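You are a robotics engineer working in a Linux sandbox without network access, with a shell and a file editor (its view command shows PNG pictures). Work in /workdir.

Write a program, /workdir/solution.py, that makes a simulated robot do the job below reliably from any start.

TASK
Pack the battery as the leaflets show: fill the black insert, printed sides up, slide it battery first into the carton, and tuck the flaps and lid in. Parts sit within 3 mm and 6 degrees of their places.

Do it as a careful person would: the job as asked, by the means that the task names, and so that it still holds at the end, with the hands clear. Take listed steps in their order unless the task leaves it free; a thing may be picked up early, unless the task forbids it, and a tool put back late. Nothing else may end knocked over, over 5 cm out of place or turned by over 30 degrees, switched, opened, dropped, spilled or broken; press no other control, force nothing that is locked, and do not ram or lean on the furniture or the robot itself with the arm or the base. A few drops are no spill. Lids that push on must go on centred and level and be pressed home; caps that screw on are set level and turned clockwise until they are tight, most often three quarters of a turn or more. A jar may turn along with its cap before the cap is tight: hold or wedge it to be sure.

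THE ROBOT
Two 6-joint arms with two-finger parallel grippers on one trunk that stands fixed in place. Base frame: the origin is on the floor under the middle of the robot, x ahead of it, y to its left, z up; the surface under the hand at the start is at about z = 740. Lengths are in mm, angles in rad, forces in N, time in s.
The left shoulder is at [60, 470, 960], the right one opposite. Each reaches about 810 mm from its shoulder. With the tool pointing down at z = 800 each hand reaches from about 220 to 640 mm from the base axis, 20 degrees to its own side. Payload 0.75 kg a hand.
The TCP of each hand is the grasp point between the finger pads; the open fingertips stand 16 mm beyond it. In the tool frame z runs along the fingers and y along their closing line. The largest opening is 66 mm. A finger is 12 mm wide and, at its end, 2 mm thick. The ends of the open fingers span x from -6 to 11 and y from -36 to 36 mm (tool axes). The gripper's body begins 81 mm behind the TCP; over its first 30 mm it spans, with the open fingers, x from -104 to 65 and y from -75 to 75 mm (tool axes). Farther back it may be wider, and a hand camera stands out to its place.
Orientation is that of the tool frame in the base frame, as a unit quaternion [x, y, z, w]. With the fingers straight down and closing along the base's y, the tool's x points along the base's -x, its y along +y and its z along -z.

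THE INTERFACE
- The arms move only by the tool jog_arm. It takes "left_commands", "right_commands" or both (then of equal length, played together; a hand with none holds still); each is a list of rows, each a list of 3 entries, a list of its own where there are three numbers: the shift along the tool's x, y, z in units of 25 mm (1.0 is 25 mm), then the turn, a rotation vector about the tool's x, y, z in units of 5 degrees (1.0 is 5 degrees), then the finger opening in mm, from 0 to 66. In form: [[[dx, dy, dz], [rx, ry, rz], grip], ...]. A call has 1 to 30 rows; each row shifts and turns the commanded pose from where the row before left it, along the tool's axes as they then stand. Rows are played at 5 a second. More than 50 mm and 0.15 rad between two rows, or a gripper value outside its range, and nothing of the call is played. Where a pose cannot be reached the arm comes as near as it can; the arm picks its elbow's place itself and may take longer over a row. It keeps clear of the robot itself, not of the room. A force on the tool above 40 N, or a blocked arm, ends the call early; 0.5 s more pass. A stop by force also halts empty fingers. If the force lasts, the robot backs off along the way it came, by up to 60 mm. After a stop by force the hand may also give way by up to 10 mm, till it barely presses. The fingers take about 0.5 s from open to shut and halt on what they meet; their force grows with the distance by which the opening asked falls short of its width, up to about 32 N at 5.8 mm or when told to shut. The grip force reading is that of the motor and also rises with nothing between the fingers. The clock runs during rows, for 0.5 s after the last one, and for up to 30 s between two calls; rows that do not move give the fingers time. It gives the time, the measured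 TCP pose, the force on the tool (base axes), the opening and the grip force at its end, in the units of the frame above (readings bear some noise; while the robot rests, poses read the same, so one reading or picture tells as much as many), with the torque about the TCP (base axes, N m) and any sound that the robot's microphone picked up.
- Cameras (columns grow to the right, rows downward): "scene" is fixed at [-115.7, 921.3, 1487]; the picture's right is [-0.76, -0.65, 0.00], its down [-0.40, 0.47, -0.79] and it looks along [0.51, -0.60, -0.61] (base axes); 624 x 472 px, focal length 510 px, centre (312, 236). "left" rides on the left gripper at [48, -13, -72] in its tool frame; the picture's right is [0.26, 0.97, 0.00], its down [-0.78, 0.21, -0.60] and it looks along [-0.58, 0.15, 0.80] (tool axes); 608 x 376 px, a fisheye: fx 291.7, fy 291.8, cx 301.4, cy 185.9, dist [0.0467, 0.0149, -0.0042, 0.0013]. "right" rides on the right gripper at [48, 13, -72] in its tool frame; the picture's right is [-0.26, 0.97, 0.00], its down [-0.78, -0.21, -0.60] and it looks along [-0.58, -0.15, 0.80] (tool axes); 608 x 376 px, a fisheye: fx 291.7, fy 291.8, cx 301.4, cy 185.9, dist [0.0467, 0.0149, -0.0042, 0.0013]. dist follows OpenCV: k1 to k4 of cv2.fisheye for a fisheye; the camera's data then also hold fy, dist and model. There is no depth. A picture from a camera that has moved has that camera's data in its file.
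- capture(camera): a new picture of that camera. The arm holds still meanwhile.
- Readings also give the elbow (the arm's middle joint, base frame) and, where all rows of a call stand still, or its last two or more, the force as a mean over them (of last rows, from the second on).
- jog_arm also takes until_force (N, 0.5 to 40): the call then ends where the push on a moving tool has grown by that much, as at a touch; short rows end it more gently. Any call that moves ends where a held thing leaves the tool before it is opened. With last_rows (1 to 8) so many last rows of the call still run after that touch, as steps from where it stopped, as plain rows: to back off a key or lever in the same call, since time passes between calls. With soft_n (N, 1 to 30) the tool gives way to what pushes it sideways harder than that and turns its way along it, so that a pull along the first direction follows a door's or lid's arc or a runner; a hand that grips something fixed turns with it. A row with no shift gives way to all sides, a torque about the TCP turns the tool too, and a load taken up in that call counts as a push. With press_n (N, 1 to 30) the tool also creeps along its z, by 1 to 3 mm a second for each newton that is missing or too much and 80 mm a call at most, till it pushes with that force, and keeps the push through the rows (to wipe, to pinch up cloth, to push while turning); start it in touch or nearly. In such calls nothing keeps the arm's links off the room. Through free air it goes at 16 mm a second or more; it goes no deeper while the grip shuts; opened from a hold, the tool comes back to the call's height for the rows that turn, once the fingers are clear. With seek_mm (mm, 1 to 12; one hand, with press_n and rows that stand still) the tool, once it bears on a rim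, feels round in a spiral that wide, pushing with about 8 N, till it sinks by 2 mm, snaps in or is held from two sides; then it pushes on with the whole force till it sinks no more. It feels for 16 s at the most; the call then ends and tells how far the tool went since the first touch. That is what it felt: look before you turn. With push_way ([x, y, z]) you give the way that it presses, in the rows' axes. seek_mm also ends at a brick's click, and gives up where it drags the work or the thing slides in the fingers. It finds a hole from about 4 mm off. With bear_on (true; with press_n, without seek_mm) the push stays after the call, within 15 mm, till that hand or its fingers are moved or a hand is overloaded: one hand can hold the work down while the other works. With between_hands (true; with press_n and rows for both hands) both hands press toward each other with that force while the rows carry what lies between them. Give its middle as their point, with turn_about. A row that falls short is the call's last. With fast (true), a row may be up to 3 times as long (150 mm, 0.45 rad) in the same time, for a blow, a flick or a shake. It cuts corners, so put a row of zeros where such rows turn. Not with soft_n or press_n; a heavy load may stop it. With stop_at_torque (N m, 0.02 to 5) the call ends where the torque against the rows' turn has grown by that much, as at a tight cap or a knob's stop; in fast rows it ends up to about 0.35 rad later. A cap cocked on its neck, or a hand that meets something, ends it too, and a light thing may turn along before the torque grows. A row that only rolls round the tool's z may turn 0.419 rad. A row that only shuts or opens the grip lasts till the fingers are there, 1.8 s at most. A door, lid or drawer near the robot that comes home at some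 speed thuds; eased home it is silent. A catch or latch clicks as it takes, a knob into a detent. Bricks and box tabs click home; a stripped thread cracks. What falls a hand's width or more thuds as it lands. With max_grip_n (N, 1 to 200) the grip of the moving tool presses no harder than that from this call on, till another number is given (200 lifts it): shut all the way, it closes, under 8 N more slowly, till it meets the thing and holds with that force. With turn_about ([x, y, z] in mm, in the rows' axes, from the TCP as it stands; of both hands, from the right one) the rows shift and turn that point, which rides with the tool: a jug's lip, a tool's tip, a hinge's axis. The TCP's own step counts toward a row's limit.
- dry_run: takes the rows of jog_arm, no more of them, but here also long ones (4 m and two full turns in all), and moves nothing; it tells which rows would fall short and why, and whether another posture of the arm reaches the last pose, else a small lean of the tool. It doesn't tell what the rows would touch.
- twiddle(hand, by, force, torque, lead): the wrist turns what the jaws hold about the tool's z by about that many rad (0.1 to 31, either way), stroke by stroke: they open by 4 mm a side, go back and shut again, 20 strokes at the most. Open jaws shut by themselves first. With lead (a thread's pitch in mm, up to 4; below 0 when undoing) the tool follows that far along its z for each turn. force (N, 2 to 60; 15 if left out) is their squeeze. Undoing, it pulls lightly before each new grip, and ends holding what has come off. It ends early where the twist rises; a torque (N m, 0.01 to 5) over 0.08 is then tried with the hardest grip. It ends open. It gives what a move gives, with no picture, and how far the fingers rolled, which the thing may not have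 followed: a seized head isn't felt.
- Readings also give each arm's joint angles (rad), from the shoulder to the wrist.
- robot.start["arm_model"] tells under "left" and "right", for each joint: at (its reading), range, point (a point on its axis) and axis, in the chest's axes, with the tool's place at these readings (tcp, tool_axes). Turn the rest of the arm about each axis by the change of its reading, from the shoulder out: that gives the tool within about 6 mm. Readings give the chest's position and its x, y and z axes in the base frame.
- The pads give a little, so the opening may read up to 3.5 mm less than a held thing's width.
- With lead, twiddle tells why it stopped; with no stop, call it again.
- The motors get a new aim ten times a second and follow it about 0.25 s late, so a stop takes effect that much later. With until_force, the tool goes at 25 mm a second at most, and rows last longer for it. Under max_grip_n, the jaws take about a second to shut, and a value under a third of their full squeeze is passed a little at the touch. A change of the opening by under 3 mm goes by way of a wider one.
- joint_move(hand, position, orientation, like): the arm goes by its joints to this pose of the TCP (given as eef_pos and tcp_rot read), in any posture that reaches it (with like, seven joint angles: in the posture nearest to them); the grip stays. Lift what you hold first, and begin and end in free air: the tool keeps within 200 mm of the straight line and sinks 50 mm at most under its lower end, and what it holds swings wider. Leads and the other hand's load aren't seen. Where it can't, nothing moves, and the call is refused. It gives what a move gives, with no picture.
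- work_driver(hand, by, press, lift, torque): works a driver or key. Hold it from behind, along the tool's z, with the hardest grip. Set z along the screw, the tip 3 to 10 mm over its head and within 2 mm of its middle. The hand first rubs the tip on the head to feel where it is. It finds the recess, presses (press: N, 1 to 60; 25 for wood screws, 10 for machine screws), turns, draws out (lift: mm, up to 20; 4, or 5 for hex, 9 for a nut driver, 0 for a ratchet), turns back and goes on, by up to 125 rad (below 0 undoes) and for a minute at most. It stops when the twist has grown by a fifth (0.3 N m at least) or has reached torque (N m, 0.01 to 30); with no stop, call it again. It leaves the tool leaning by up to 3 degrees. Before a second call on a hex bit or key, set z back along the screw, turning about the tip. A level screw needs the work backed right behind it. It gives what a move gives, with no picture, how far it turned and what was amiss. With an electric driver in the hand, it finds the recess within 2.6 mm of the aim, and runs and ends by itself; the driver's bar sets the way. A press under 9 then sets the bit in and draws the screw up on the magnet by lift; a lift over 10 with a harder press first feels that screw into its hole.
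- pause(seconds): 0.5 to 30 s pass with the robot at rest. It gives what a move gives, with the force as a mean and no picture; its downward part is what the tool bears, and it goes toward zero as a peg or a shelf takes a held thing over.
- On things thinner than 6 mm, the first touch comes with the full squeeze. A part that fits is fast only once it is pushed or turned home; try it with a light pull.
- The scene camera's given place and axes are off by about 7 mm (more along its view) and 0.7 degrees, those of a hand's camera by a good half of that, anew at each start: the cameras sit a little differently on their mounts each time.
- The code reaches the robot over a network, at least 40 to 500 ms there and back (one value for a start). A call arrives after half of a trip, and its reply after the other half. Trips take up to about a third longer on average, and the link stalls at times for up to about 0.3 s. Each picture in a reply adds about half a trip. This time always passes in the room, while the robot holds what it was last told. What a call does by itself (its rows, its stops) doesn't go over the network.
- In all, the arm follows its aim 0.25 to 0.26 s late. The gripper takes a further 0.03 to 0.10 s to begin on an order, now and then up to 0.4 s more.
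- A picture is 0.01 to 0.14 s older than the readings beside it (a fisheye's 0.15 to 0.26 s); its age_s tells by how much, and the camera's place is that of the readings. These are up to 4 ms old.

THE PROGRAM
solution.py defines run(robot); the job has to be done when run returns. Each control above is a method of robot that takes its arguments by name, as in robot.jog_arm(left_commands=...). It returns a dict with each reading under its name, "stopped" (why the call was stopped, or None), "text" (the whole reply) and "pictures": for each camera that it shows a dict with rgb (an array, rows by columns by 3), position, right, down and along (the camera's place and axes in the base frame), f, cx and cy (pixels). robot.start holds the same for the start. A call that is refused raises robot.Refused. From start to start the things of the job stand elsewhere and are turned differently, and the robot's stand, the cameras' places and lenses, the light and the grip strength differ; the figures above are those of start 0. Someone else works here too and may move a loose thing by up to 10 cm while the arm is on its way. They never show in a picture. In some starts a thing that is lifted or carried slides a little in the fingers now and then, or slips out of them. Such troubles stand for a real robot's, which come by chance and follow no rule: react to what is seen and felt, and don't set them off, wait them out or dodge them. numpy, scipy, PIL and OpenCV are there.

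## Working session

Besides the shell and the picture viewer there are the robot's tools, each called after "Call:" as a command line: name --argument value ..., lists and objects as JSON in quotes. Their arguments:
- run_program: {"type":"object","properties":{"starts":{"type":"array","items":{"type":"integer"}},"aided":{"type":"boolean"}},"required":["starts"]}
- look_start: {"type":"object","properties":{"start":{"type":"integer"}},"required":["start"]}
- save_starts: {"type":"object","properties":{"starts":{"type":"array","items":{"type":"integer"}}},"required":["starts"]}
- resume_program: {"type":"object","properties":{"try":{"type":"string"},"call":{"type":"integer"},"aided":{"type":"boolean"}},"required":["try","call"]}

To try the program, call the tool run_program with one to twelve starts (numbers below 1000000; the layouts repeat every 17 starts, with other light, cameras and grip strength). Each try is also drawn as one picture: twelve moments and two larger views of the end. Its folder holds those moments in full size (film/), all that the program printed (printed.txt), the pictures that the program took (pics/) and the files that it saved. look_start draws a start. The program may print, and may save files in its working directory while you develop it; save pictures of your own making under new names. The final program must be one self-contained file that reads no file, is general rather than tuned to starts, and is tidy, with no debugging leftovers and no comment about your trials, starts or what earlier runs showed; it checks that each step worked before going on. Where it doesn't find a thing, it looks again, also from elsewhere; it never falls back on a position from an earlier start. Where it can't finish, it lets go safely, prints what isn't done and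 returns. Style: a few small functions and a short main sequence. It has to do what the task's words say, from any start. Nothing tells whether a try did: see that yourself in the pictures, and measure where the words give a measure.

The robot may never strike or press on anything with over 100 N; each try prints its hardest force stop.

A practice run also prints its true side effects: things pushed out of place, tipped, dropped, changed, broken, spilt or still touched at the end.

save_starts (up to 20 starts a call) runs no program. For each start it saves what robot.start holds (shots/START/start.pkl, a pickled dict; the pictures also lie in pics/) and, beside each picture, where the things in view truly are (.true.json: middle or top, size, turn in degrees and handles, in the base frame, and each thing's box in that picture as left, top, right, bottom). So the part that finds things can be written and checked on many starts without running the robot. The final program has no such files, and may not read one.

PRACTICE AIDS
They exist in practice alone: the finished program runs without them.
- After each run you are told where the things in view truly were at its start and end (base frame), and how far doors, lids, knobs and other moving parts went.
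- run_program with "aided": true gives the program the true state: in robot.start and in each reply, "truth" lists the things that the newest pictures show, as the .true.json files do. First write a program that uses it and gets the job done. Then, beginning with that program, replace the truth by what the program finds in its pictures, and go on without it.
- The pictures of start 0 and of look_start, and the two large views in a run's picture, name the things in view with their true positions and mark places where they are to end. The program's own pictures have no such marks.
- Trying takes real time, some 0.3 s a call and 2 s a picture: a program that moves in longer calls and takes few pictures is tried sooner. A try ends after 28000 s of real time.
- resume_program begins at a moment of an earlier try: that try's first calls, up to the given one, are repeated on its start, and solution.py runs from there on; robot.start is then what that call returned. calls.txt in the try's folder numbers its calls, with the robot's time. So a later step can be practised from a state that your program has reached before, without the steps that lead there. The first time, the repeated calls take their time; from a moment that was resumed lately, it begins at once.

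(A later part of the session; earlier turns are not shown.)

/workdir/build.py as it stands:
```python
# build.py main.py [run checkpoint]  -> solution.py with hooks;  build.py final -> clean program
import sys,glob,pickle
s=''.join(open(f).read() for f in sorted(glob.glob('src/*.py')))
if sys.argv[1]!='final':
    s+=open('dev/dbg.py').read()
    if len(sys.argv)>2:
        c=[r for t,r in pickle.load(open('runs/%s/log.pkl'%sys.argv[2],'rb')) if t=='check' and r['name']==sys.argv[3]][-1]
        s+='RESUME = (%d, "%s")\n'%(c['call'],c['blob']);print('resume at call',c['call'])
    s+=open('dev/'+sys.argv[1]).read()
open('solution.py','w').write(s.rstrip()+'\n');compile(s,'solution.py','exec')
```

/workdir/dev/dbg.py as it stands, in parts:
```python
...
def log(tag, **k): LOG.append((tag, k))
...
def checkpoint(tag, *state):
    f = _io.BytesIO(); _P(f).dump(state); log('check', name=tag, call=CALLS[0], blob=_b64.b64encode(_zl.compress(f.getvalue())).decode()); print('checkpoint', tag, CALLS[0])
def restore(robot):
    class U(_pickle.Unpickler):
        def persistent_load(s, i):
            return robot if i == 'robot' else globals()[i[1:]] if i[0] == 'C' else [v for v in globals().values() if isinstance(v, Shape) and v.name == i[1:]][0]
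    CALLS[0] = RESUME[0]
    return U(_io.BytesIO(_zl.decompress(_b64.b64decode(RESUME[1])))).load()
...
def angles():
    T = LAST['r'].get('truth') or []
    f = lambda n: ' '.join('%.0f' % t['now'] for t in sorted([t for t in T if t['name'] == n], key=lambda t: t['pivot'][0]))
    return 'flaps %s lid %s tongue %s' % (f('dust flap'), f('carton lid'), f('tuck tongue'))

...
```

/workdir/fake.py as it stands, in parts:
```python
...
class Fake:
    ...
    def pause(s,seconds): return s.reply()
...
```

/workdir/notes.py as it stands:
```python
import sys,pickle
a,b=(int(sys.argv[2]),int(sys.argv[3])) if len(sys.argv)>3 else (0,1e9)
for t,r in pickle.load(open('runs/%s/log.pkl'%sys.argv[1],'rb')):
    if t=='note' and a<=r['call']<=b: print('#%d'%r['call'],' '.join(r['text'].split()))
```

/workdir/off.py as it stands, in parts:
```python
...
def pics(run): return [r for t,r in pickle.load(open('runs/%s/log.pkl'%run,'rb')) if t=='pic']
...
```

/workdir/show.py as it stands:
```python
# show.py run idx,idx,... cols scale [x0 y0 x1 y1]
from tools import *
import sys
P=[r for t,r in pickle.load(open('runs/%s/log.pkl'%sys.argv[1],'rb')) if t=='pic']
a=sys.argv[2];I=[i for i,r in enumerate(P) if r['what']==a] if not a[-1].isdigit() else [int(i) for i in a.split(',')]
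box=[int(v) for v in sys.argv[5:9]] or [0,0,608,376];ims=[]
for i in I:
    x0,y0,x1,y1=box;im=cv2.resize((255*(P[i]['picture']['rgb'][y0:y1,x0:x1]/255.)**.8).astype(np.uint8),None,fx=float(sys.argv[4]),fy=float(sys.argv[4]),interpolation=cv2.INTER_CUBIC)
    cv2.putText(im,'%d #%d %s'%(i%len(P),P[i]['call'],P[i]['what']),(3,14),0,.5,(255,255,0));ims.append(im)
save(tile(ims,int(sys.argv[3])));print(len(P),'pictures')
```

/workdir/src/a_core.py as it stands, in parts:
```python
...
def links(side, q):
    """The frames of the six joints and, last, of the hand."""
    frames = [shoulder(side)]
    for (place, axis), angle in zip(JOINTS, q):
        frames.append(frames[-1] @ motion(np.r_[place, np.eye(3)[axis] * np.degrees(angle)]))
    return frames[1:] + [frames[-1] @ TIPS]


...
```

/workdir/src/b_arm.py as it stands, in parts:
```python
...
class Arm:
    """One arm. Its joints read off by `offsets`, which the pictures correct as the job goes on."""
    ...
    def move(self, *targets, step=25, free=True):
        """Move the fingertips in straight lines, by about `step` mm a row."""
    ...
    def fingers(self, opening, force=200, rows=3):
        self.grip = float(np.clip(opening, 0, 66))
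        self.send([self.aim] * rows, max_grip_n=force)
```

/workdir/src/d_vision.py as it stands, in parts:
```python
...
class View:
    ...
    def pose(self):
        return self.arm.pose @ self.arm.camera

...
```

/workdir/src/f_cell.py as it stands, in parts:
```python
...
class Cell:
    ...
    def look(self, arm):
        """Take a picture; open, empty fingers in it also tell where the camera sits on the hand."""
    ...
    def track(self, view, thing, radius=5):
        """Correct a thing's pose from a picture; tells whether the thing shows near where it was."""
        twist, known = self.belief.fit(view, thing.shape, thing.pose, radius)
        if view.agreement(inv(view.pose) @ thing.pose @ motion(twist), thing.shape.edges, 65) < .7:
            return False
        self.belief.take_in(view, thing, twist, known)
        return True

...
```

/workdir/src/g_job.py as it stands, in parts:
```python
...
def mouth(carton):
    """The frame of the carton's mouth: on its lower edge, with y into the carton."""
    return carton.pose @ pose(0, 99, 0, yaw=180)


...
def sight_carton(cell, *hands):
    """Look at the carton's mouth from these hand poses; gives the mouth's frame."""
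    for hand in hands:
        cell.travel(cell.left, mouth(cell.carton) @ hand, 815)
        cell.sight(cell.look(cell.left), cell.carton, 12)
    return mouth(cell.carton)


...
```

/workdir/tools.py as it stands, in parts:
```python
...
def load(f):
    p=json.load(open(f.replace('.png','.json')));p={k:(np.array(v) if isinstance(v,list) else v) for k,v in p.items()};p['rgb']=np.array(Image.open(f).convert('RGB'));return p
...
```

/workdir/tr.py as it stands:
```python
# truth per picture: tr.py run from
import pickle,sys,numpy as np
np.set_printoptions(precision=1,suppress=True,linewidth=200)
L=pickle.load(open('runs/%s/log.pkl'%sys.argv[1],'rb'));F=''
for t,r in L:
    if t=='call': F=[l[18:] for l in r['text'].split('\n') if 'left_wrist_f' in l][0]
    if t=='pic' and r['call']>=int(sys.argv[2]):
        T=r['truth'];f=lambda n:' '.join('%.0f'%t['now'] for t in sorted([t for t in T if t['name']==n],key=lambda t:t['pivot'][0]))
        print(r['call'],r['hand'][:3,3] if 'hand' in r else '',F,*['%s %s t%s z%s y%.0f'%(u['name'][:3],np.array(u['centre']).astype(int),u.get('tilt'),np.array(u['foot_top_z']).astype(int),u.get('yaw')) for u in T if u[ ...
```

```bash
cd /workdir; python3 tr.py 025_start0 140;python3 notes.py 025_start0 150 190; python3 show.py 025_start0 -7,-5,-2,-1 2 1
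```

```text
144 [330.3  77.  764.9] [0.7, -0.4, -0.6] poc [324  88 762] t0 z[755 769] y-82 ope [370 490 780] t0 z[770 790] y180 f 105 l 100 t 80
146 [373.1 242.6 786.6] [0.6, 0.6, -1.9] poc [369 254 783] t0 z[776 791] y-90 ope [370 490 780] t0 z[770 790] y180 f 105 l 100 t 80
148 [372.  274.  785.5] [-2.2, 2.2, -1.6] poc [368 286 783] t1 z[775 790] y-90 ope [370 490 780] t0 z[770 790] y180 f 105 l 100 t 80
150 [373.7 282.5 783.7] [3.5, -2.4, -2.4] poc [369 295 780] t1 z[773 788] y-90 ope [370 490 780] t0 z[770 790] y180 f 105 l 100 t 80
154 [371.7 282.6 784.2] [2.6, -1.6, -3.0] poc [368 295 781] t0 z[773 788] y-91 ope [370 490 780] t0 z[770 790] y180 f 105 l 100 t 80
156 [372.8 293.5 784.8] [-2.5, 2.7, -2.0] poc [368 306 781] t0 z[774 789] y-90 ope [370 490 780] t0 z[770 790] y180 f 105 l 100 t 80
158 [373.6 330.3 784.1] [4.4, -1.7, -2.9] poc [369 343 780] t0 z[773 788] y-90 ope [370 490 780] t0 z[770 790] y180 f 105 l 100 t 80
160 [373.6 373.5 784.2] [-1.1, 0.2, -1.0] poc [369 386 780] t0 z[773 788] y-90 ope [370 490 780] t0 z[770 790] y180 f 105 105 l 100 t 80
164 [372.5 373.2 810.1] [-2.6, -0.7, -0.4] poc [369 386 779] t0 z[772 785] y-90 ope [370 490 780] t0 z[770 790] y180 f 105 105 l 100 t 80
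166 [372.4 271.6 777.3] [3.8, -4.1, -1.5] poc [369 386 779] t0 z[772 785] y-90 ope [370 490 780] t0 z[770 790] y180 f 105 l 100 t 80
168 [371.8 336.6 777.7] [-0.6, 0.8, -0.2] poc [370 436 779] t0 z[772 785] y-91 ope [371 490 780] t0 z[770 790] y-180 f 105 105 l 100 t 80
170 [371.3 368.6 776.9] [0.2, -3.9, -1.7] poc [369 467 778] t0 z[772 785] y-90 ope [371 491 780] t0 z[770 790] y180 f 105 105 l 100 t 80
172 [373.3 374.8 779.2] [0.3, -3.7, 0.2] poc [369 487 778] t0 z[772 785] y-90 ope [371 491 780] t0 z[770 790] y-180 f 105 105 l 100 t 80
175 [373.6 368.2 810.5] [0.9, 0.4, -0.5] poc [369 488 779] t0 z[772 785] y-90 ope [370 490 780] t0 z[770 790] y180 f 105 105 l 100 t 80
#150 hold insert w 15.7 93/95 [ 0.01 -0. -0. -0.02 -0.01 0.02] vs grip [ 0.18 -0.86 -0. -0.09 0.59 -0.05]
#150 track l carton True 82/82 [ 0.51 0.06 0.12 -0.03 -0.04 0.19]
#153 settle 2 [-0.7 -0.48 -0.43] [ 0.22 0.13 -0.13]
#161 fingers (20.6,) w 20.9 [-0.28 -0.25 0.03] F 0.0
#163 fingers (66,) w 65.7 [-0.74 -0.32 0.08] F 0.1
#174 fingers (66,) w 65.8 [-0.29 0.29 0.14] F 0.0
18 pictures
```

View /workdir/v/a.png

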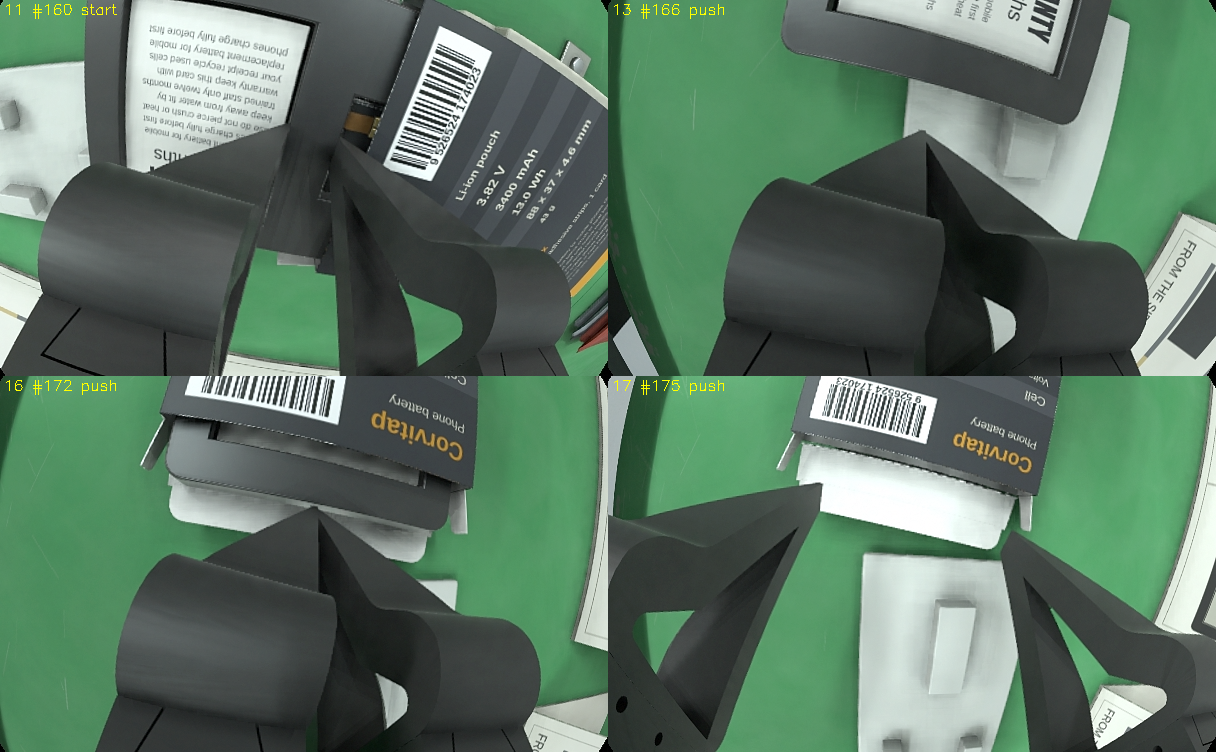

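```bash
cd /workdir; python3 - <<'E'
from off import *
L=pickle.load(open('runs/025_start0/log.pkl','rb'))
for t,r in L:
    if t=='follow' and r['call']>=165: print(r['call'],r['n'],'path',r['path'][-1],'miss mrad',1000*(r['q']-r['path'][-1]),'aim-path',1000*(r['aim']-r['path'][-1]))
    if t=='call' and r['call'] in(167,169,171): print(r['text'].split('\n')[:7])
    if t=='pic' and r['call']>=165: print('pic',r['call'],r['picture'].get('age_s'),r['picture']['position'],(links('left',r['q'])[-1]@Arm(Rb,'left').camera)[:3,3])
E
```

```text
165 19 path [-0.69  0.48  0.3   0.25  0.98  0.67] miss mrad [ 0.46  0.62 -3.09  0.16  1.17  2.6 ] aim-path [ -1.3  -19.9   -9.28  -0.84   5.55  -0.81]
pic 166 0.229 [355.  292.7 874.8] [355.57 292.9  875.39]
['time: 285.5', 'left_eef_pos: [369.6, 329.7, 792.5]', 'left_tcp_rot: [0.668, 0.71, 0.159, -0.156]', 'left_wrist_force: [-0.6, 0.8, -0.2]', 'left_wrist_torque: [-0.12, 0.03, 0.02]', 'left_gripper_width: 0.3', 'left_grasp_force: 25.5']
167 12 path [-0.63  0.48  0.39  0.42  1.03  0.61] miss mrad [-1.11 -4.9   0.37 -1.64  1.61 -1.03] aim-path [ -1.4  -19.11  -7.69  -0.49   5.96  -1.33]
pic 168 0.239 [354.1 340.6 877.8] [354.81 340.83 878.04]
['time: 288.6', 'left_eef_pos: [369.8, 359.0, 790.9]', 'left_tcp_rot: [0.655, 0.693, 0.22, -0.206]', 'left_wrist_force: [0.2, -3.9, -1.7]', 'left_wrist_torque: [-0.19, 0.06, 0.05]', 'left_gripper_width: 0.3', 'left_grasp_force: 25.0']
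169 8 path [-0.61  0.52  0.41  0.56  1.12  0.53] miss mrad [-18.37  -1.35  -6.82 -11.5   -3.72  -1.74] aim-path [ -1.4  -18.88  -6.83  -0.2    6.64  -1.33]
pic 170 0.235 [353.7 356.1 876.7] [354.02 356.87 876.67]
['time: 291.8', 'left_eef_pos: [371.1, 366.0, 792.7]', 'left_tcp_rot: [0.662, 0.688, 0.223, -0.197]', 'left_wrist_force: [0.3, -3.7, 0.2]', 'left_wrist_torque: [-0.08, -0.01, 0.02]', 'left_gripper_width: 0.3', 'left_grasp_force: 25.1']
171 9 path [-0.58  0.5   0.44  0.58  1.09  0.54] miss mrad [-37.22  -8.77  -9.74  -8.04  -9.22  -4.69] aim-path [ -1.4  -18.57  -6.77  -0.2    6.63  -1.33]
pic 172 0.222 [356.5 375.4 878.8] [354.4  364.28 878.77]
173 4 path [-0.56  0.36  0.45  0.43  1.07  0.68] miss mrad [ 2.71 -0.15 -5.21  3.1   3.71 -1.45] aim-path [ -1.4  -18.11  -8.24  -0.36   5.86  -1.33]
pic 175 0.222 [356.3 371.2 911. ] [356.47 371.8  910.83]
```

```bash
cd /workdir; cat dev/x2.py dev/x5.py; python3 - <<'E'
from off import *
P=pics('019_start3')+pics('019_start11')+pics('019_start1')
print(len(P))
from PIL import Image
im=np.array(Image.open('shots/3/pics/000_scene.png').convert('RGB'));print(im.shape)
E
ls v pics start0/pics | head -30
```

```text
@guarded
def run(robot):
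    if RESUME: c, carton = restore(robot)
    else:
        c = Cell(robot); c.right.jump(pose(330, -430, 990)); c.left.jump(pose(390, 430, 960, pitch=32, yaw=90))
        carton, insert, rest = c.survey()
        for T in (pose(0, 40, 110, pitch=25, yaw=90), pose(-10, 10, 90, pitch=10), pose(0, 0, 90, pitch=30, yaw=-90), pose(0, -15, 45, pitch=25, yaw=-90)):
            c.left.move(carton.pose @ pose(0, 99, 0, yaw=180) @ T); print(c.track(c.look(c.left), carton), end=' ')
        print(np.degrees(c.left.offsets), carton.pose[:3, 3]); checkpoint('carton', c, carton)
    L = c.left; M = carton.pose @ pose(0, 99, 0, yaw=180)
    def say(t, T=np.eye(4)): print(t, (inv(M) @ L.pose @ inv(T))[:3, 3], angles(), LAST['r'].get('left_wrist_force'))
    H = pose(pitch=20, yaw=-90) @ pose(4.8, 0, 0)
    L.fingers(0)
    for s, hold in ((1, 0), (-1, 8)):
        L.move(M @ pose(s * 68, -9, 35) @ H); print(c.track(c.look(L), carton)); M = carton.pose @ pose(0, 99, 0, yaw=180)
        for x, y, z in ((68, -9, 8), (58, -9, 8), (50, -8, 8), (44, -5, 8), (43, 0, 8), (43, 2, 8)):
            L.move(M @ pose(s * x, y, z) @ H, step=5, free=x > 60); say('flap', H)
        c.look(L); say('held', H)
        if hold: robot.pause(seconds=hold)
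        L.move(M @ pose(s * 38, -20, 10) @ H, step=5); say('off', H)
        L.move(M @ pose(s * 10, -20, 45) @ H); c.look(L); say('off', H); robot.pause(seconds=10); say('later', H)
    L.fingers(40); H = pose(roll=45) @ pose(0, 20, 0)
    L.move(M @ pose(0, -42, 35) @ H); print(c.track(c.look(L), carton)); M = carton.pose @ pose(0, 99, 0, yaw=180)
    checkpoint('flaps', c, carton)
    for y, z in ((-42, -8), (-26, -7), (-25, 0), (-23, 7), (-19, 13), (-14, 17), (-9, 18), (-4, 16)):
        L.move(M @ pose(0, y, z) @ H, step=4, free=y < -40); say('lid', H)
        if y in (-42, -19, -4): c.look(L)
    L.move(M @ pose(0, -30, 16) @ H, step=4); say('off', H); c.look(L); robot.pause(seconds=10); say('later', H)
@guarded
def run(robot):
    c, carton = restore(robot)
    L = c.left; M = carton.pose @ pose(0, 99, 0, yaw=180)
    def say(t, T=np.eye(4)): print(t, (inv(M) @ L.pose @ inv(T))[1:3, 3], angles(), LAST['r'].get('left_wrist_force')[1:])
    H = pose(roll=45) @ pose(0, 20, 0); c.look(L)
    def go(*P): L.move(*[M @ pose(0, y, z) @ H for y, z in P], step=4, free=False)
    L.move(M @ pose(0, -42, -8) @ H)
    go((-26, -7), (-25, 0), (-23, 7), (-19, 13), (-14, 15), (-11, 13), (-9, 11)); say('bent', H)
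    go((-26, 14), (-26, -5), (-14, -4), (-13, 1), (-11.5, 5), (-9.5, 7.5), (-7.5, 9), (-5, 10), (4, 10)); say('shut', H)
    go((-12, 10)); say('off', H)
    for n, y in ((0, 14), (1, 4), (1, 4), (2, 4), (4, 4)):
        go((y, 10)); say('shut', H)
        for i in range(n): robot.pause(seconds=30)
        go((-12, 10)); say('off %d' % n, H)
    robot.pause(seconds=30); say('later', H)
    L.move(M @ pose(0, -15, 45, pitch=25, yaw=-90)); c.look(L)
36
(472, 624, 3)
pics:

start0/pics:
000_left.json
000_left.png
000_right.json
000_right.png
000_scene.json
000_scene.png

v:
a.png
b.png
det.pkl
fing.pkl
left.png
obs.pkl
right.png
scene.png
```

```bash
cd /workdir; cat > dev/y6.py <<'E'
@guarded
def run(robot):
    c, parts = restore(robot); carton = c.carton
    L = c.left; M = sight_carton(c, pose(0, -15, 45, pitch=25, yaw=-90))
    def say(t, T=np.eye(4)): print(t, (inv(M) @ L.pose @ inv(T))[:3, 3], angles(), LAST['r'].get('left_wrist_force'))
    H = pose(pitch=20, yaw=-90) @ pose(4.8, 0, 0)
    L.fingers(0)
    for s in (1, -1):
        L.move(M @ pose(s * 68, -9, 35) @ H); c.track(c.look(L), carton); M = mouth(carton)
        L.move(M @ pose(s * 68, -9, 8) @ H, step=6)
        L.move(*[M @ pose(s * x, y, 8) @ H for x, y in ((58, -9), (50, -8), (44, -5), (43, 0), (43, 3))], step=5, free=False)
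        c.look(L); say('held', H)
        L.move(M @ pose(s * 38, -20, 10) @ H, M @ pose(s * 10, -20, 45) @ H, step=8); c.look(L); say('off', H)
    L.fingers(40); H = pose(roll=45) @ pose(0, 20, 0)
    L.move(M @ pose(0, -42, 35) @ H); print(c.track(c.look(L), carton)); M = mouth(carton)
    checkpoint('flaps', c, carton)
    def go(*P): L.move(*[M @ pose(0, y, z) @ H for y, z in P], step=4, free=False)
    L.move(M @ pose(0, -42, -8) @ H)
    go((-26, -7), (-25, 0), (-23, 7), (-19, 13), (-14, 15), (-11, 13), (-9, 11)); say('bent', H)
    go((-26, 14), (-26, -5)); c.look(L); say('back', H)
    checkpoint('bent', c, carton)
    for p in ((-14, -4), (-13, 1), (-11.5, 5), (-9.5, 7.5), (-7.5, 9), (-5, 10), (4, 10)):
        go(p); say('shut', H)
    go((-12, 10)); say('off', H)
    robot.pause(seconds=10); say('later', H)
    L.move(M @ pose(0, -15, 45, pitch=25, yaw=-90)); c.look(L); say('end')
E
python3 build.py y6.py 025_start0 home
```

```text
resume at call 175
```

Call:
resume_program --try "runs/025_start0" --call 175 --aided true

```text
start 0: the program crashed; ended at 296 s after 2 calls; force stops 0; side effects: none; picture: runs/026_start0/film.png
truly, at the start (base frame, mm): pocket insert middle [276.0, 124.0, 747.0], turned 93.0 degrees; replacement battery middle [417.0, 294.0, 762.0], turned -81.0 degrees; warranty booklet middle [446.0, 107.0, 761.0], turned -81.0 degrees; adhesive strip pack middle [403.0, 191.0, 761.0], turned -81.0 degrees; adhesive strip pack middle [462.0, 200.0, 761.0], turned -81.0 degrees; open battery carton middle [370.0, 490.0, 780.0], turned 180.0 degrees; dust flap middle [425.0, 382.0, 781.0], turned to 105.0 degrees (shut 0.0, open 150.0); tuck tongue middle [369.0, 366.0, 768.0], turned to 80.0 degrees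 (shut -20.0, open 90.0); carton lid middle [369.0, 381.0, 769.0], turned to 100.0 degrees (shut 0.0, open 175.0); parts rest middle [431.0, 205.0, 750.0], turned -81.0 degrees; leaflet middle [670.0, 57.0, 873.0], turned -90.0 degrees; white cell nest middle [525.0, -288.0, 746.0], turned -90.0 degrees
truly, at the end (base frame, mm): pocket insert middle [324.0, 87.0, 747.0], turned -82.0 degrees; replacement battery middle [319.0, 127.0, 749.0], turned -82.0 degrees; warranty booklet middle [330.0, 36.0, 750.0], turned -82.0 degrees; open battery carton middle [370.0, 490.0, 780.0], turned 180.0 degrees; tuck tongue middle [369.0, 366.0, 768.0], turned to 80.0 degrees (shut -20.0, open 90.0); parts rest middle [431.0, 205.0, 750.0], turned -81.0 degrees; dust flap middle [313.0, 383.0, 781.0], turned to 105.0 degrees (shut 0.0, open 150.0); carton lid middle [369.0, 381.0, 769.0], turned to 100.0 degrees (shut 0.0, open 175.0); dust flap middle [425.0, 382.0, 781.0], turned to 105.0 degrees (shut 0.0, open 150.0); yellow cell nest middle [525.0, -458.0, 746.0], turned -90.0 degrees; blue cell nest middle [525.0, -373.0, 746.0], turned -90.0 degrees; white cell nest middle [525.0, -288.0, 746.0], turned -90.0 degrees; leaflet middle [670.0, 57.0, 873.0], turned -90.0 degrees; long sample battery middle [675.0, -453.0, 762.0], turned 0.0 degrees; short sample battery middle [675.0, -375.0, 762.0], turned 0.0 degrees; cell rest middle [675.0, -375.0, 750.0], turned -90.0 degrees
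truly, parts that move: dust flap turns from 0 (shut) to 150 (open) degrees: 105 at the start, 105 to 105 on the way, 105 at the end; tuck tongue turns from -20 (shut) to 90 (open) degrees: 80 at the start, 80 to 80 on the way, 80 at the end; carton lid turns from 0 (shut) to 175 (open) degrees: 100 at the start, 100 to 100 on the way, 100 at the end; dust flap turns from 0 (shut) to 150 (open) degrees: 105 at the start, 105 to 105 on the way, 105 at the end; dust flap turns from 0 (shut) to 150 (open) degrees: 105 at the start, 105 to 105 on the way, 105 at the end
Traceback (most recent call last):
  File "solution.py", line 879, in run
    try: f(Spy(robot))
         ~^^^^^^^^^^^^
  File "solution.py", line 931, in run
    L = c.left; M = sight_carton(c, pose(0, -15, 45, pitch=25, yaw=-90))
                    ~~~~~~~~~~~~^^^^^^^^^^^^^^^^^^^^^^^^^^^^^^^^^^^^^^^^
  File "solution.py", line 777, in sight_carton
    cell.sight(cell.look(cell.left), cell.carton, 12)
    ~~~~~~~~~~^^^^^^^^^^^^^^^^^^^^^^^^^^^^^^^^^^^^^^^
  File "solution.py", line 605, in sight
    raise Trouble("the %s is not where it was" % thing.shape.name)
<run_path>.Trouble: the carton is not where it was
```

```bash
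cd /workdir; head -c 600 runs/025_start0/calls.txt; echo; sed -n '128,146p' runs/025_start0/calls.txt | cut -c1-110; tail -3 runs/025_start0/calls.txt | cut -c1-150; ls runs/026_start0 runs/026_start0/film; tail -3 runs/026_start0/calls.txt | cut -c1-200; python3 show.py 026_start0 0 1 1
```

```text
1 2.2 s joint_move
2 3.8 s joint_move
3 4.0 s capture
4 4.8 s capture
5 11.2 s jog_arm
6 11.5 s capture
7 12.3 s capture
8 16.6 s jog_arm
9 16.7 s capture
10 17.2 s capture
11 19.2 s capture
12 20.9 s capture
13 22.0 s capture
14 29.6 s jog_arm
15 35.4 s jog_arm
16 41.2 s jog_arm
17 41.4 s capture
18 43.9 s jog_arm
19 44.0 s capture
20 46.4 s jog_arm
21 48.4 s jog_arm
22 50.2 s jog_arm
23 50.4 s capture
24 56.7 s jog_arm
25 62.7 s jog_arm
26 62.8 s capture
27 64.8 s jog_arm
28 66.2 s jog_arm
29 68.4 s jog_arm
30 70.0 s jog_arm
31 70.2 s capture
32 74.5 s jog_arm
33 78.9 s jog_arm
34 79.0 s cap
128 215.7 s jog_arm
129 217.1 s jog_arm
130 217.2 s capture
131 222.9 s jog_arm
132 223.0 s capture
133 225.8 s jog_arm
134 225.8 s capture
135 230.2 s jog_arm
136 234.3 s jog_arm
137 234.4 s capture
138 236.9 s jog_arm
139 237.1 s capture
140 239.4 s jog_arm
141 240.8 s jog_arm
142 243.4 s jog_arm
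143 245.3 s jog_arm
144 245.4 s capture
145 249.5 s jog_arm
146 249.6 s capture
173 294.0 s jog_arm
174 295.6 s jog_arm
175 295.7 s capture
runs/026_start0:
calls.txt
film
film.png
log.pkl
pics
printed.txt
solution.py

runs/026_start0/film:
00_217s.png
01_230s.png
02_230s.png
03_243s.png
04_243s.png
05_257s.png
06_257s.png
07_271s.png
08_271s.png
09_286s.png
10_286s.png
11_296s.png
175 293.6 s capture
176 295.9 s jog_arm
177 296.0 s capture
1 pictures
```

```bash
cd /workdir; ls; ls src dev runs; wc -l src/*
```

```text
build.py
dev
fake.py
fit_fing.py
fit_fing2.py
fit_ins.py
fit_ins0.py
fit_sag.py
kinerr.py
mont.py
noise.py
notes.py
off.py
pics
rect0.py
runs
shots
show.py
showfit.py
solution.py
src
st.py
start0
summ.py
t1.py
t10.py
t11.py
t12.py
t13.py
t14.py
t15.py
t16.py
t2.py
t3.py
t4.py
t5.py
t6.py
t7.py
t8.py
t9.py
tools.py
tr.py
v
dev:
base0.py
base1.py
dbg.py
e1.py
e2.py
e3.py
e4.py
edge0.py
kin.py
x1.py
x2.py
x3.py
x4.py
x5.py
y1.py
y2.py
y3.py
y4.py
y5.py
y6.py

runs:
002_start12
003_start12
004_start1
004_start12
004_start14
005_start11
005_start28
006_start10
006_start5
007_start0
007_start16
007_start5
008_start0
008_start16
009_start0
009_start16
009_start5
010_start5
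011_start5
012_start5
013_start5
014_start5
015_start5
016_start5
017_start5
018_start0
019_start0
019_start1
019_start11
019_start13
019_start15
019_start2
019_start3
019_start4
020_start0
020_start5
021_start0
022_start0
023_start0
024_start0
025_start0
026_start0

src:
a_core.py
b_arm.py
c_shapes.py
d_vision.py
e_grips.py
f_cell.py
g_job.py
  108 src/a_core.py
  107 src/b_arm.py
   93 src/c_shapes.py
  184 src/d_vision.py
   50 src/e_grips.py
  165 src/f_cell.py
  117 src/g_job.py
  824 total
```

```bash
cd /workdir; cat src/a_core.py src/b_arm.py src/c_shapes.py
```

```text
"""Packs a phone battery: fills the insert, slides it into the carton and shuts the carton.

Poses are 4x4 matrices in mm; their angles are in degrees, the joints' in rad. A hand's frame
lies midway between its fingertips, with z up along the fingers, y along their closing line
and the camera on the -x side. A thing's frame lies in the middle of its underside.
"""
import itertools

import cv2
import numpy as np
from numpy.linalg import inv, norm
from scipy.signal import fftconvolve
from scipy.spatial.transform import Rotation


class Trouble(Exception):
    """A step that could not be done."""


# ---------------------------------------------------------------- poses

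def pose(x=0, y=0, z=0, roll=0, pitch=0, yaw=0):
    T = np.eye(4)
    T[:3, :3] = Rotation.from_euler("xyz", [roll, pitch, yaw], degrees=True).as_matrix()
    T[:3, 3] = x, y, z
    return T


def motion(twist):
    """The pose of a shift and a rotation vector."""
    T = np.eye(4)
    T[:3, :3] = Rotation.from_rotvec(twist[3:], degrees=True).as_matrix()
    T[:3, 3] = twist[:3]
    return T


def between(A, B):
    """The shift and rotation vector that lead from pose A to pose B, in A's axes."""
    T = inv(A) @ B
    return np.r_[T[:3, 3], Rotation.from_matrix(T[:3, :3]).as_rotvec(degrees=True)]


def apply(T, points):
    return np.asarray(points, float) @ T[:3, :3].T + T[:3, 3]


def heading(T):
    return np.degrees(np.arctan2(T[1, 0], T[0, 0]))


def up(T, height):
    return pose(z=height) @ T


# ---------------------------------------------------------------- the arms' geometry

SIDE = {"left": 1, "right": -1}
UPPER_ARM, FOREARM = np.array([59.55, 0, 300]), 300
JOINTS = [((0, 0, 0), 2), ((0, 0, 0), 1), (UPPER_ARM, 1), ((FOREARM, 0, 0), 0), ((0, 0, 0), 1), ((0, 0, 0), 0)]
LOWEST, HIGHEST = np.array([[-2.9, -1.7, -1.15, -2.9, .12, -3], [2.9, 1.18, 1.48, 2.9, 2.16, 3]])
TIPS = pose(215.8, 0, -3.1, pitch=-90)      # the hand's frame, from the wrist
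TCP = pose(3.1, 0, 16, pitch=180)           # the robot's tool frame, from the hand's


def shoulder(side):
    return pose(60, 470 * SIDE[side], 960)


def links(side, q):
    """The frames of the six joints and, last, of the hand."""
    frames = [shoulder(side)]
    for (place, axis), angle in zip(JOINTS, q):
        frames.append(frames[-1] @ motion(np.r_[place, np.eye(3)[axis] * np.degrees(angle)]))
    return frames[1:] + [frames[-1] @ TIPS]


def joints(side, hand):
    """The joint angles of a hand pose; beyond reach the arm is stretched toward it."""
    wrist = inv(shoulder(side)) @ hand @ inv(TIPS)
    x, y, z = wrist[:3, 3]
    waist, out, span, upper = np.arctan2(y, x), np.hypot(x, y), norm([x, y, z]), norm(UPPER_ARM)
    rise = np.arctan2(z, out) + np.arccos(min((upper**2 + span**2 - FOREARM**2) / (2 * upper * span), 1))
    lift = np.arctan2(UPPER_ARM[2], UPPER_ARM[0]) - rise
    droop = -np.arctan2(z - upper * np.sin(rise), out - upper * np.cos(rise))
    M = Rotation.from_euler("ZY", [waist, droop]).as_matrix().T @ wrist[:3, :3]
    return np.array([waist, lift, droop - lift, np.arctan2(M[1, 0], -M[2, 0]),
                     np.arccos(np.clip(M[0, 0], -1, 1)), np.arctan2(M[0, 1], M[0, 2])])


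def jacobian(side, q, frame):
    """How a frame that rides on the hand moves, in its own axes, for each joint."""
    columns = []
    for link, (_, axis) in zip(links(side, q), JOINTS):
        seen = inv(frame) @ link
        columns.append(np.r_[np.cross(seen[:3, 3], seen[:3, axis]), np.degrees(seen[:3, axis])])
    return np.array(columns).T


def sag_and_friction(side, q):
    """How far each joint's aim must lead it to bear the arm's weight, and to get it moving."""
    frames = links(side, q)
    lever = np.array([[np.cross(link[:3, axis], frames[k][:3, 3] - link[:3, 3])[2] for k in (2, 3, 6)]
                      for link, (_, axis) in zip(frames, JOINTS)])
    weight = np.array([[0, 0, 0], [.014, .027, .011], [0, .008, .0245], [0, 0, .022], [0, 0, .022], [0, 0, 0]])
    sag = (lever * weight).sum(1)
    return sag / 1000, np.array([4.5, 1.6 + .53 * abs(sag[1]), 5.8, .5, .5, 3.5]) / 1000


# ---------------------------------------------------------------- moving

class Arm:
    """One arm. Its joints read off by `offsets`, which the pictures correct as the job goes on."""

    def __init__(self, robot, side):
        self.robot, self.side, s = robot, side, SIDE[side]
        self.offsets = np.zeros(6)
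        self.trim = np.zeros((2, 6))
        self.camera = TCP @ pose(48, -12.8 * s, -71.8)
        self.camera[:3, :3] = TCP[:3, :3] @ Rotation.from_matrix(np.transpose(
            [[.2562 * s, .9666, 0], [-.7755, .2056 * s, -.5968], [-.577, .1527 * s, .8024]])).as_matrix()
        self.camera_doubt = np.diag([3, 3, 4, .25, .25, .25]) ** 2
        self.grip, self.load, self.travel, self.calibrated = 66, None, 0, side == "left"
        self.read(robot.start)
        self.aim = self.q

    def read(self, reply):
        s = SIDE[self.side]
        angles = np.array(reply[self.side + "_joint angles"])[[0, 1, 3, 4, 5, 6]]
        self.q = angles * [-s, 1, 1, -s, 1, -s] - [0, 0, np.pi / 2, 0, 0, 0]
        self.width = reply[self.side + "_gripper_width"]

    def correct(self, change):
        self.offsets = self.offsets + change

    @property
    def pose(self):
        return links(self.side, self.q + self.offsets)[-1]

    def solve(self, target):
        return joints(self.side, target) - self.offsets

    def slack(self, *targets):
        """How far the joints stay from their ends at these poses; below zero one is out of reach."""
        q = np.array([self.solve(target) for target in targets])
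        return np.minimum(q - LOWEST, HIGHEST - q).min()

    def jump(self, target):
        """Go through free air by the joints; this also sets the robot's aim to a known pose."""
        self.aim = self.solve(target)
        tool = links(self.side, self.aim)[-1] @ TCP
        self.travel += norm(between(self.pose, target)[:3])
        self.read(self.robot.joint_move(hand=self.side, position=tool[:3, 3].tolist(),
                                        orientation=Rotation.from_matrix(tool[:3, :3]).as_quat().tolist()))

    def send(self, aims, **options):
        """Play joint aims as rows, with more rows where a step is too long."""
        tools = [links(self.side, self.aim)[-1] @ TCP]
        for aim in aims:
            size = norm(between(tools[-1], links(self.side, aim)[-1] @ TCP) / [40, 40, 40, 7.5, 7.5, 7.5])
            tools += [links(self.side, q)[-1] @ TCP for q in np.linspace(self.aim, aim, 2 + int(size))[1:]]
            self.aim = aim
        steps = [between(a, b) for a, b in zip(tools, tools[1:])]
        rows = [[(step[:3] / 25).tolist(), (step[3:] / 5).tolist(), self.grip] for step in steps]
        for chunk in np.array_split(np.arange(len(rows)), 1 + (len(rows) - 1) // 30):
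            reply = self.robot.jog_arm(**{self.side + "_commands": [rows[i] for i in chunk]}, **options)
            self.read(reply)
            if reply["stopped"] or "out of reach" in reply["text"]:
                self.aim = self.q
                raise Trouble("the arm was stopped: %s" % (reply["stopped"] or "out of reach"))

    def follow(self, path, free=True):
        """Go through joint readings, each joint led by its sag and friction, and end at ease."""
        aims, at, way = [], self.q, np.zeros(6)
        for q in path:
            way = np.where(abs(q - at) > 6e-4, np.sign(q - at), way)
            at = np.where(abs(q - at) > 6e-4, q, at)
            sag, friction = sag_and_friction(self.side, q)
            aims.append(q + sag + self.trim[0] + way * (friction + self.trim[1]))
        self.send(aims + 2 * aims[-1:] + [q + sag + self.trim[0]])
        miss = np.clip(path[-1] - self.q, -.01, .01) * free
        self.trim += [.2 * miss * abs(way), .04 * miss * way]

    def move(self, *targets, step=25, free=True):
        """Move the fingertips in straight lines, by about `step` mm a row."""
        if self.slack(*targets) < -.02:
            raise Trouble("a place is out of the arm's reach")
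        path, start = [self.q], self.pose
        for target in targets:
            first, last = path[-1] + self.offsets, joints(self.side, target)
            length = max(norm(between(start, target)[:3]), 220 * abs(last - first).max())
            for share in .5 - .5 * np.cos(np.linspace(0, np.pi, 2 + int(1.4 * length / step))[1:]):
                hand = links(self.side, first + share * (last - first))[-1]
                hand[:3, 3] = start[:3, 3] + share * (target - start)[:3, 3]
                path.append(self.solve(hand).clip(LOWEST, HIGHEST))
            start, self.travel = target, self.travel + length
        self.follow(path[1:], free)

    def settle(self, target, within=.3):
        """Bring the fingertips to a place: to its height with the whole arm, the rest of the way with the wrist."""
        for _ in range(8):
            if (abs(target - self.pose)[:3, 3] < [2, 2, .6]).all() and norm(between(target, self.pose)[3:]) < .8:
                break
            self.follow([self.solve(target)])
        for _ in range(5):
            miss = (target - self.pose)[:2, 3]
            if abs(miss).max() < within or norm(miss) > 4:
                break
            sway = (self.pose[:3, :3] @ jacobian(self.side, self.q, self.pose)[:3])[:2, 3:5]
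            self.send([self.aim + np.r_[0, 0, 0, np.linalg.solve(sway, miss), 0]])

    def fingers(self, opening, force=200, rows=3):
        self.grip = float(np.clip(opening, 0, 66))
        self.send([self.aim] * rows, max_grip_n=force)


# ---------------------------------------------------------------- what the things look like

GREENER, BRIGHTER = np.array([-.5, 1, -.5]) / 45, np.ones(3) / 150
MAT, PLATE, WHITE, BLACK = (60, 135, 75), (185, 188, 188), (225, 225, 225), (35, 35, 38)


def edge(a, b, contrast, facing=(0, 0, 1), gap=3):
    """Points along an edge. To its right, the colour grows along `contrast`; it shows toward `facing`."""
    a, b = np.array(a, float), np.array(b, float)
    count = max(2, int(norm(b - a) / gap))
    return np.array([np.r_[a + share * (b - a), (b - a) / norm(b - a), contrast, facing]
                     for share in (np.arange(count) + .5) / count])


def frame(box, z, contrast, side=0, lean=1, corner=1, gap=3):
    """The four edges of a level rectangle; they show from outside (side 1), inside (-1) or above (0)."""
    x0, x1, y0, y1 = box
    corners = np.array([[x0, y0, z], [x1, y0, z], [x1, y1, z], [x0, y1, z]], float)
    edges = []
    for a, b in zip(corners, np.roll(corners, -1, 0)):
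        along = (b - a) / norm(b - a)
        facing = side * np.cross(along, [0, 0, 1]) + [0, 0, lean]
        edges.append(edge(a + corner * along, b - corner * along, contrast, facing, gap))
    return np.vstack(edges)


def outline(box, height, contrast, corner=1, gap=3):
    """A block's silhouette: its far upper and its near lower edges."""
    return np.vstack([frame(box, height, contrast, -1, 0, corner, gap), frame(box, 0, contrast, 1, 0, corner, gap)])


def within(points, box):
    return ((points[..., :2] > box[::2]) & (points[..., :2] < box[1::2])).all(-1)


class Shape:
    """A kind of thing: its size, its outline, the marks on its top, and a rough drawing to search for."""

    def __init__(self, name, size, border, marks, drawing, dark=False):
        self.name, self.size, self.drawing = name, np.array(size), drawing
        self.marks, self.edges = np.vstack(marks or border), np.vstack(border + marks)
        self.on_black = self.marks if dark else self.edges
        self.corners = np.array(list(itertools.product((-.5, .5), (-.5, .5), (0, 1)))) * size


BOOKLET_POCKET, BATTERY_POCKET, SLOT = (20.6, 79.4, -37.7, 37.7), (-84.4, 4, -20.1, 20.1), (-53.6, -26.8, -40.8, 40.8)
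RIMS = np.vstack([frame(box, 14, 3 * BRIGHTER, -1, -.2) for box in (BOOKLET_POCKET, BATTERY_POCKET, SLOT)])
BODY = -93.5, 93.5, -50, 50
INSERT = Shape("insert", (187, 100, 14), [frame(BODY, 14, GREENER + BRIGHTER / 2, -1, 0, 8), frame(BODY, 0, GREENER, 1, -.25, 8)],
               [RIMS[~within(RIMS, BATTERY_POCKET) & ~within(RIMS, SLOT)]],
               [((-118, 118, -74, 74), MAT), ((-96, 96, -53, 53), (60, 60, 62))])
REST = Shape("parts rest", (290, 110, 4), [frame((-145, 145, -55, 55), 4, -BRIGHTER, corner=3, gap=6)], [],
             [((-175, 175, -85, 85), MAT), ((-145, 145, -55, 55), PLATE)])
BARS = [(-21.3, 10.7, -9.9, -2.6), (-21.3, 10.7, 2.6, 9.9)]
STRIP = Shape("strip pack", (48, 26, 2), [outline((-23.8, 23.8, -12.9, 12.9), 2, GREENER, gap=2)],
              [edge((12.7, -12, 2), (12.7, 12, 2), BRIGHTER / 2, gap=2)] + [frame(bar, 2, -BRIGHTER / 2, gap=2) for bar in BARS],
              [((-24, 24, -13, 13), (90, 50, 160)), ((12.7, 24, -13, 13), (225, 165, 205))] + [(bar, WHITE) for bar in BARS])
TITLE = (-19.1, 18.6, 22.8, 31.3)
BOOKLET = Shape("booklet", (56, 72, 3), [frame((-28, 28, -36, 36), 3, -2 * BRIGHTER, gap=2)], [frame(TITLE, 3, BRIGHTER, gap=2)],
                [((-28, 28, -36, 36), WHITE), (TITLE, (100, 100, 100)), ((-23.5, 20, -28, 19), (190, 190, 190))])
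RATING, YELLOWER = (-38.4, -.2, 6.3, 14.4), np.array([1, 0, -1]) / 50
CELL, BOARD = outline((-42.5, 45, -18.2, 18.2), 4.6, BRIGHTER, gap=2), outline((0, 42.5, -17.8, 17.8), 3.4, BRIGHTER, gap=2)
BATTERY = Shape("battery", (86, 37, 4.6), [CELL[CELL[:, 0] < 27], BOARD[BOARD[:, 0] > 29]],
                [frame((-38.3, -19.4, 6.3, 14.5), 4.6, -BRIGHTER, gap=1.5), frame((-16.5, -.1, 6.3, 13.8), 4.6, -BRIGHTER, gap=1.5),
                 edge((-38, -15, 4.6), (-17, -15, 4.6), -2 * BRIGHTER, gap=2), edge((4, -15.2, 4.6), (19, -15.2, 4.6), -2 * BRIGHTER, gap=2),
                 frame((30, 34, -14.7, -7.7), 4.3, -BRIGHTER / 2 - YELLOWER / 2, corner=.5, gap=.7)],
                [((-49, 49, -24, 24), PLATE), ((-43, 43, -18.5, 18.5), BLACK), (RATING, (110, 130, 150)),
                 ((30.5, 43, -15, -7.5), (150, 110, 60))], dark=True)
BARCODE, BAND, TOP = (0, 48, 72, 92.2), (-54.5, 54.5, -99, -85.2), frame((-54.5, 54.5, -99, 99), 20, [0, .01, 0], -1, 0, 3)
CARTON = Shape("carton", (109, 198, 20), [TOP[TOP[:, 1] > -83]],
               [frame(BARCODE, 20, -BRIGHTER, gap=1.5), frame(BAND, 20, [-.007, 0, .007], corner=8)],
               [((-85, 85, -125, 150), MAT), ((-58, 58, -105, 99), (65, 68, 75)), ((-52, 52, 99, 128), WHITE),
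                (BAND, (200, 130, 45)), (BARCODE, (170, 170, 170))])


def finger_edges(width):
    """The edges of the fingers that stand out against the table, in the hand's frame."""
    edges = []
    for side in (1, -1):
        tip, heel, back, knuckle, root = (np.array(
            [[-4.8, 0, -.5], [4.8, 0, .3], [-4.8, 1.54, -.75], [-14.2, 21.6, 46], [24.8, 5.45, 56]])
            + [0, width / 2, 0]) * [1, side, 1]
        for a, b, first, last in ((tip, heel, .1, .9), (back, knuckle, .6, .03), (heel, root, .03, .8)):
            edges.append(edge(a + first * (b - a), a + last * (b - a), side * np.array([0, .02, 0]), gap=1.6))
    return np.vstack(edges)


def finger_hulls(width):
    points = np.array([[-5, 0, -1], [5, 0, 0], [-5, 1.6, -1], [-14.2, 21.6, 46], [24.8, 5.4, 56], [-14, 5, 46],
                       [-16, 45, 41], [-21, 45, 56], [-21, 5, 56], [28, 6, 86], [3, 45, 86]]) + [0, width / 2, 0]
    return [part * [1, side, 1] for side in (1, -1) for part in (points[:6], points[3:])]
```

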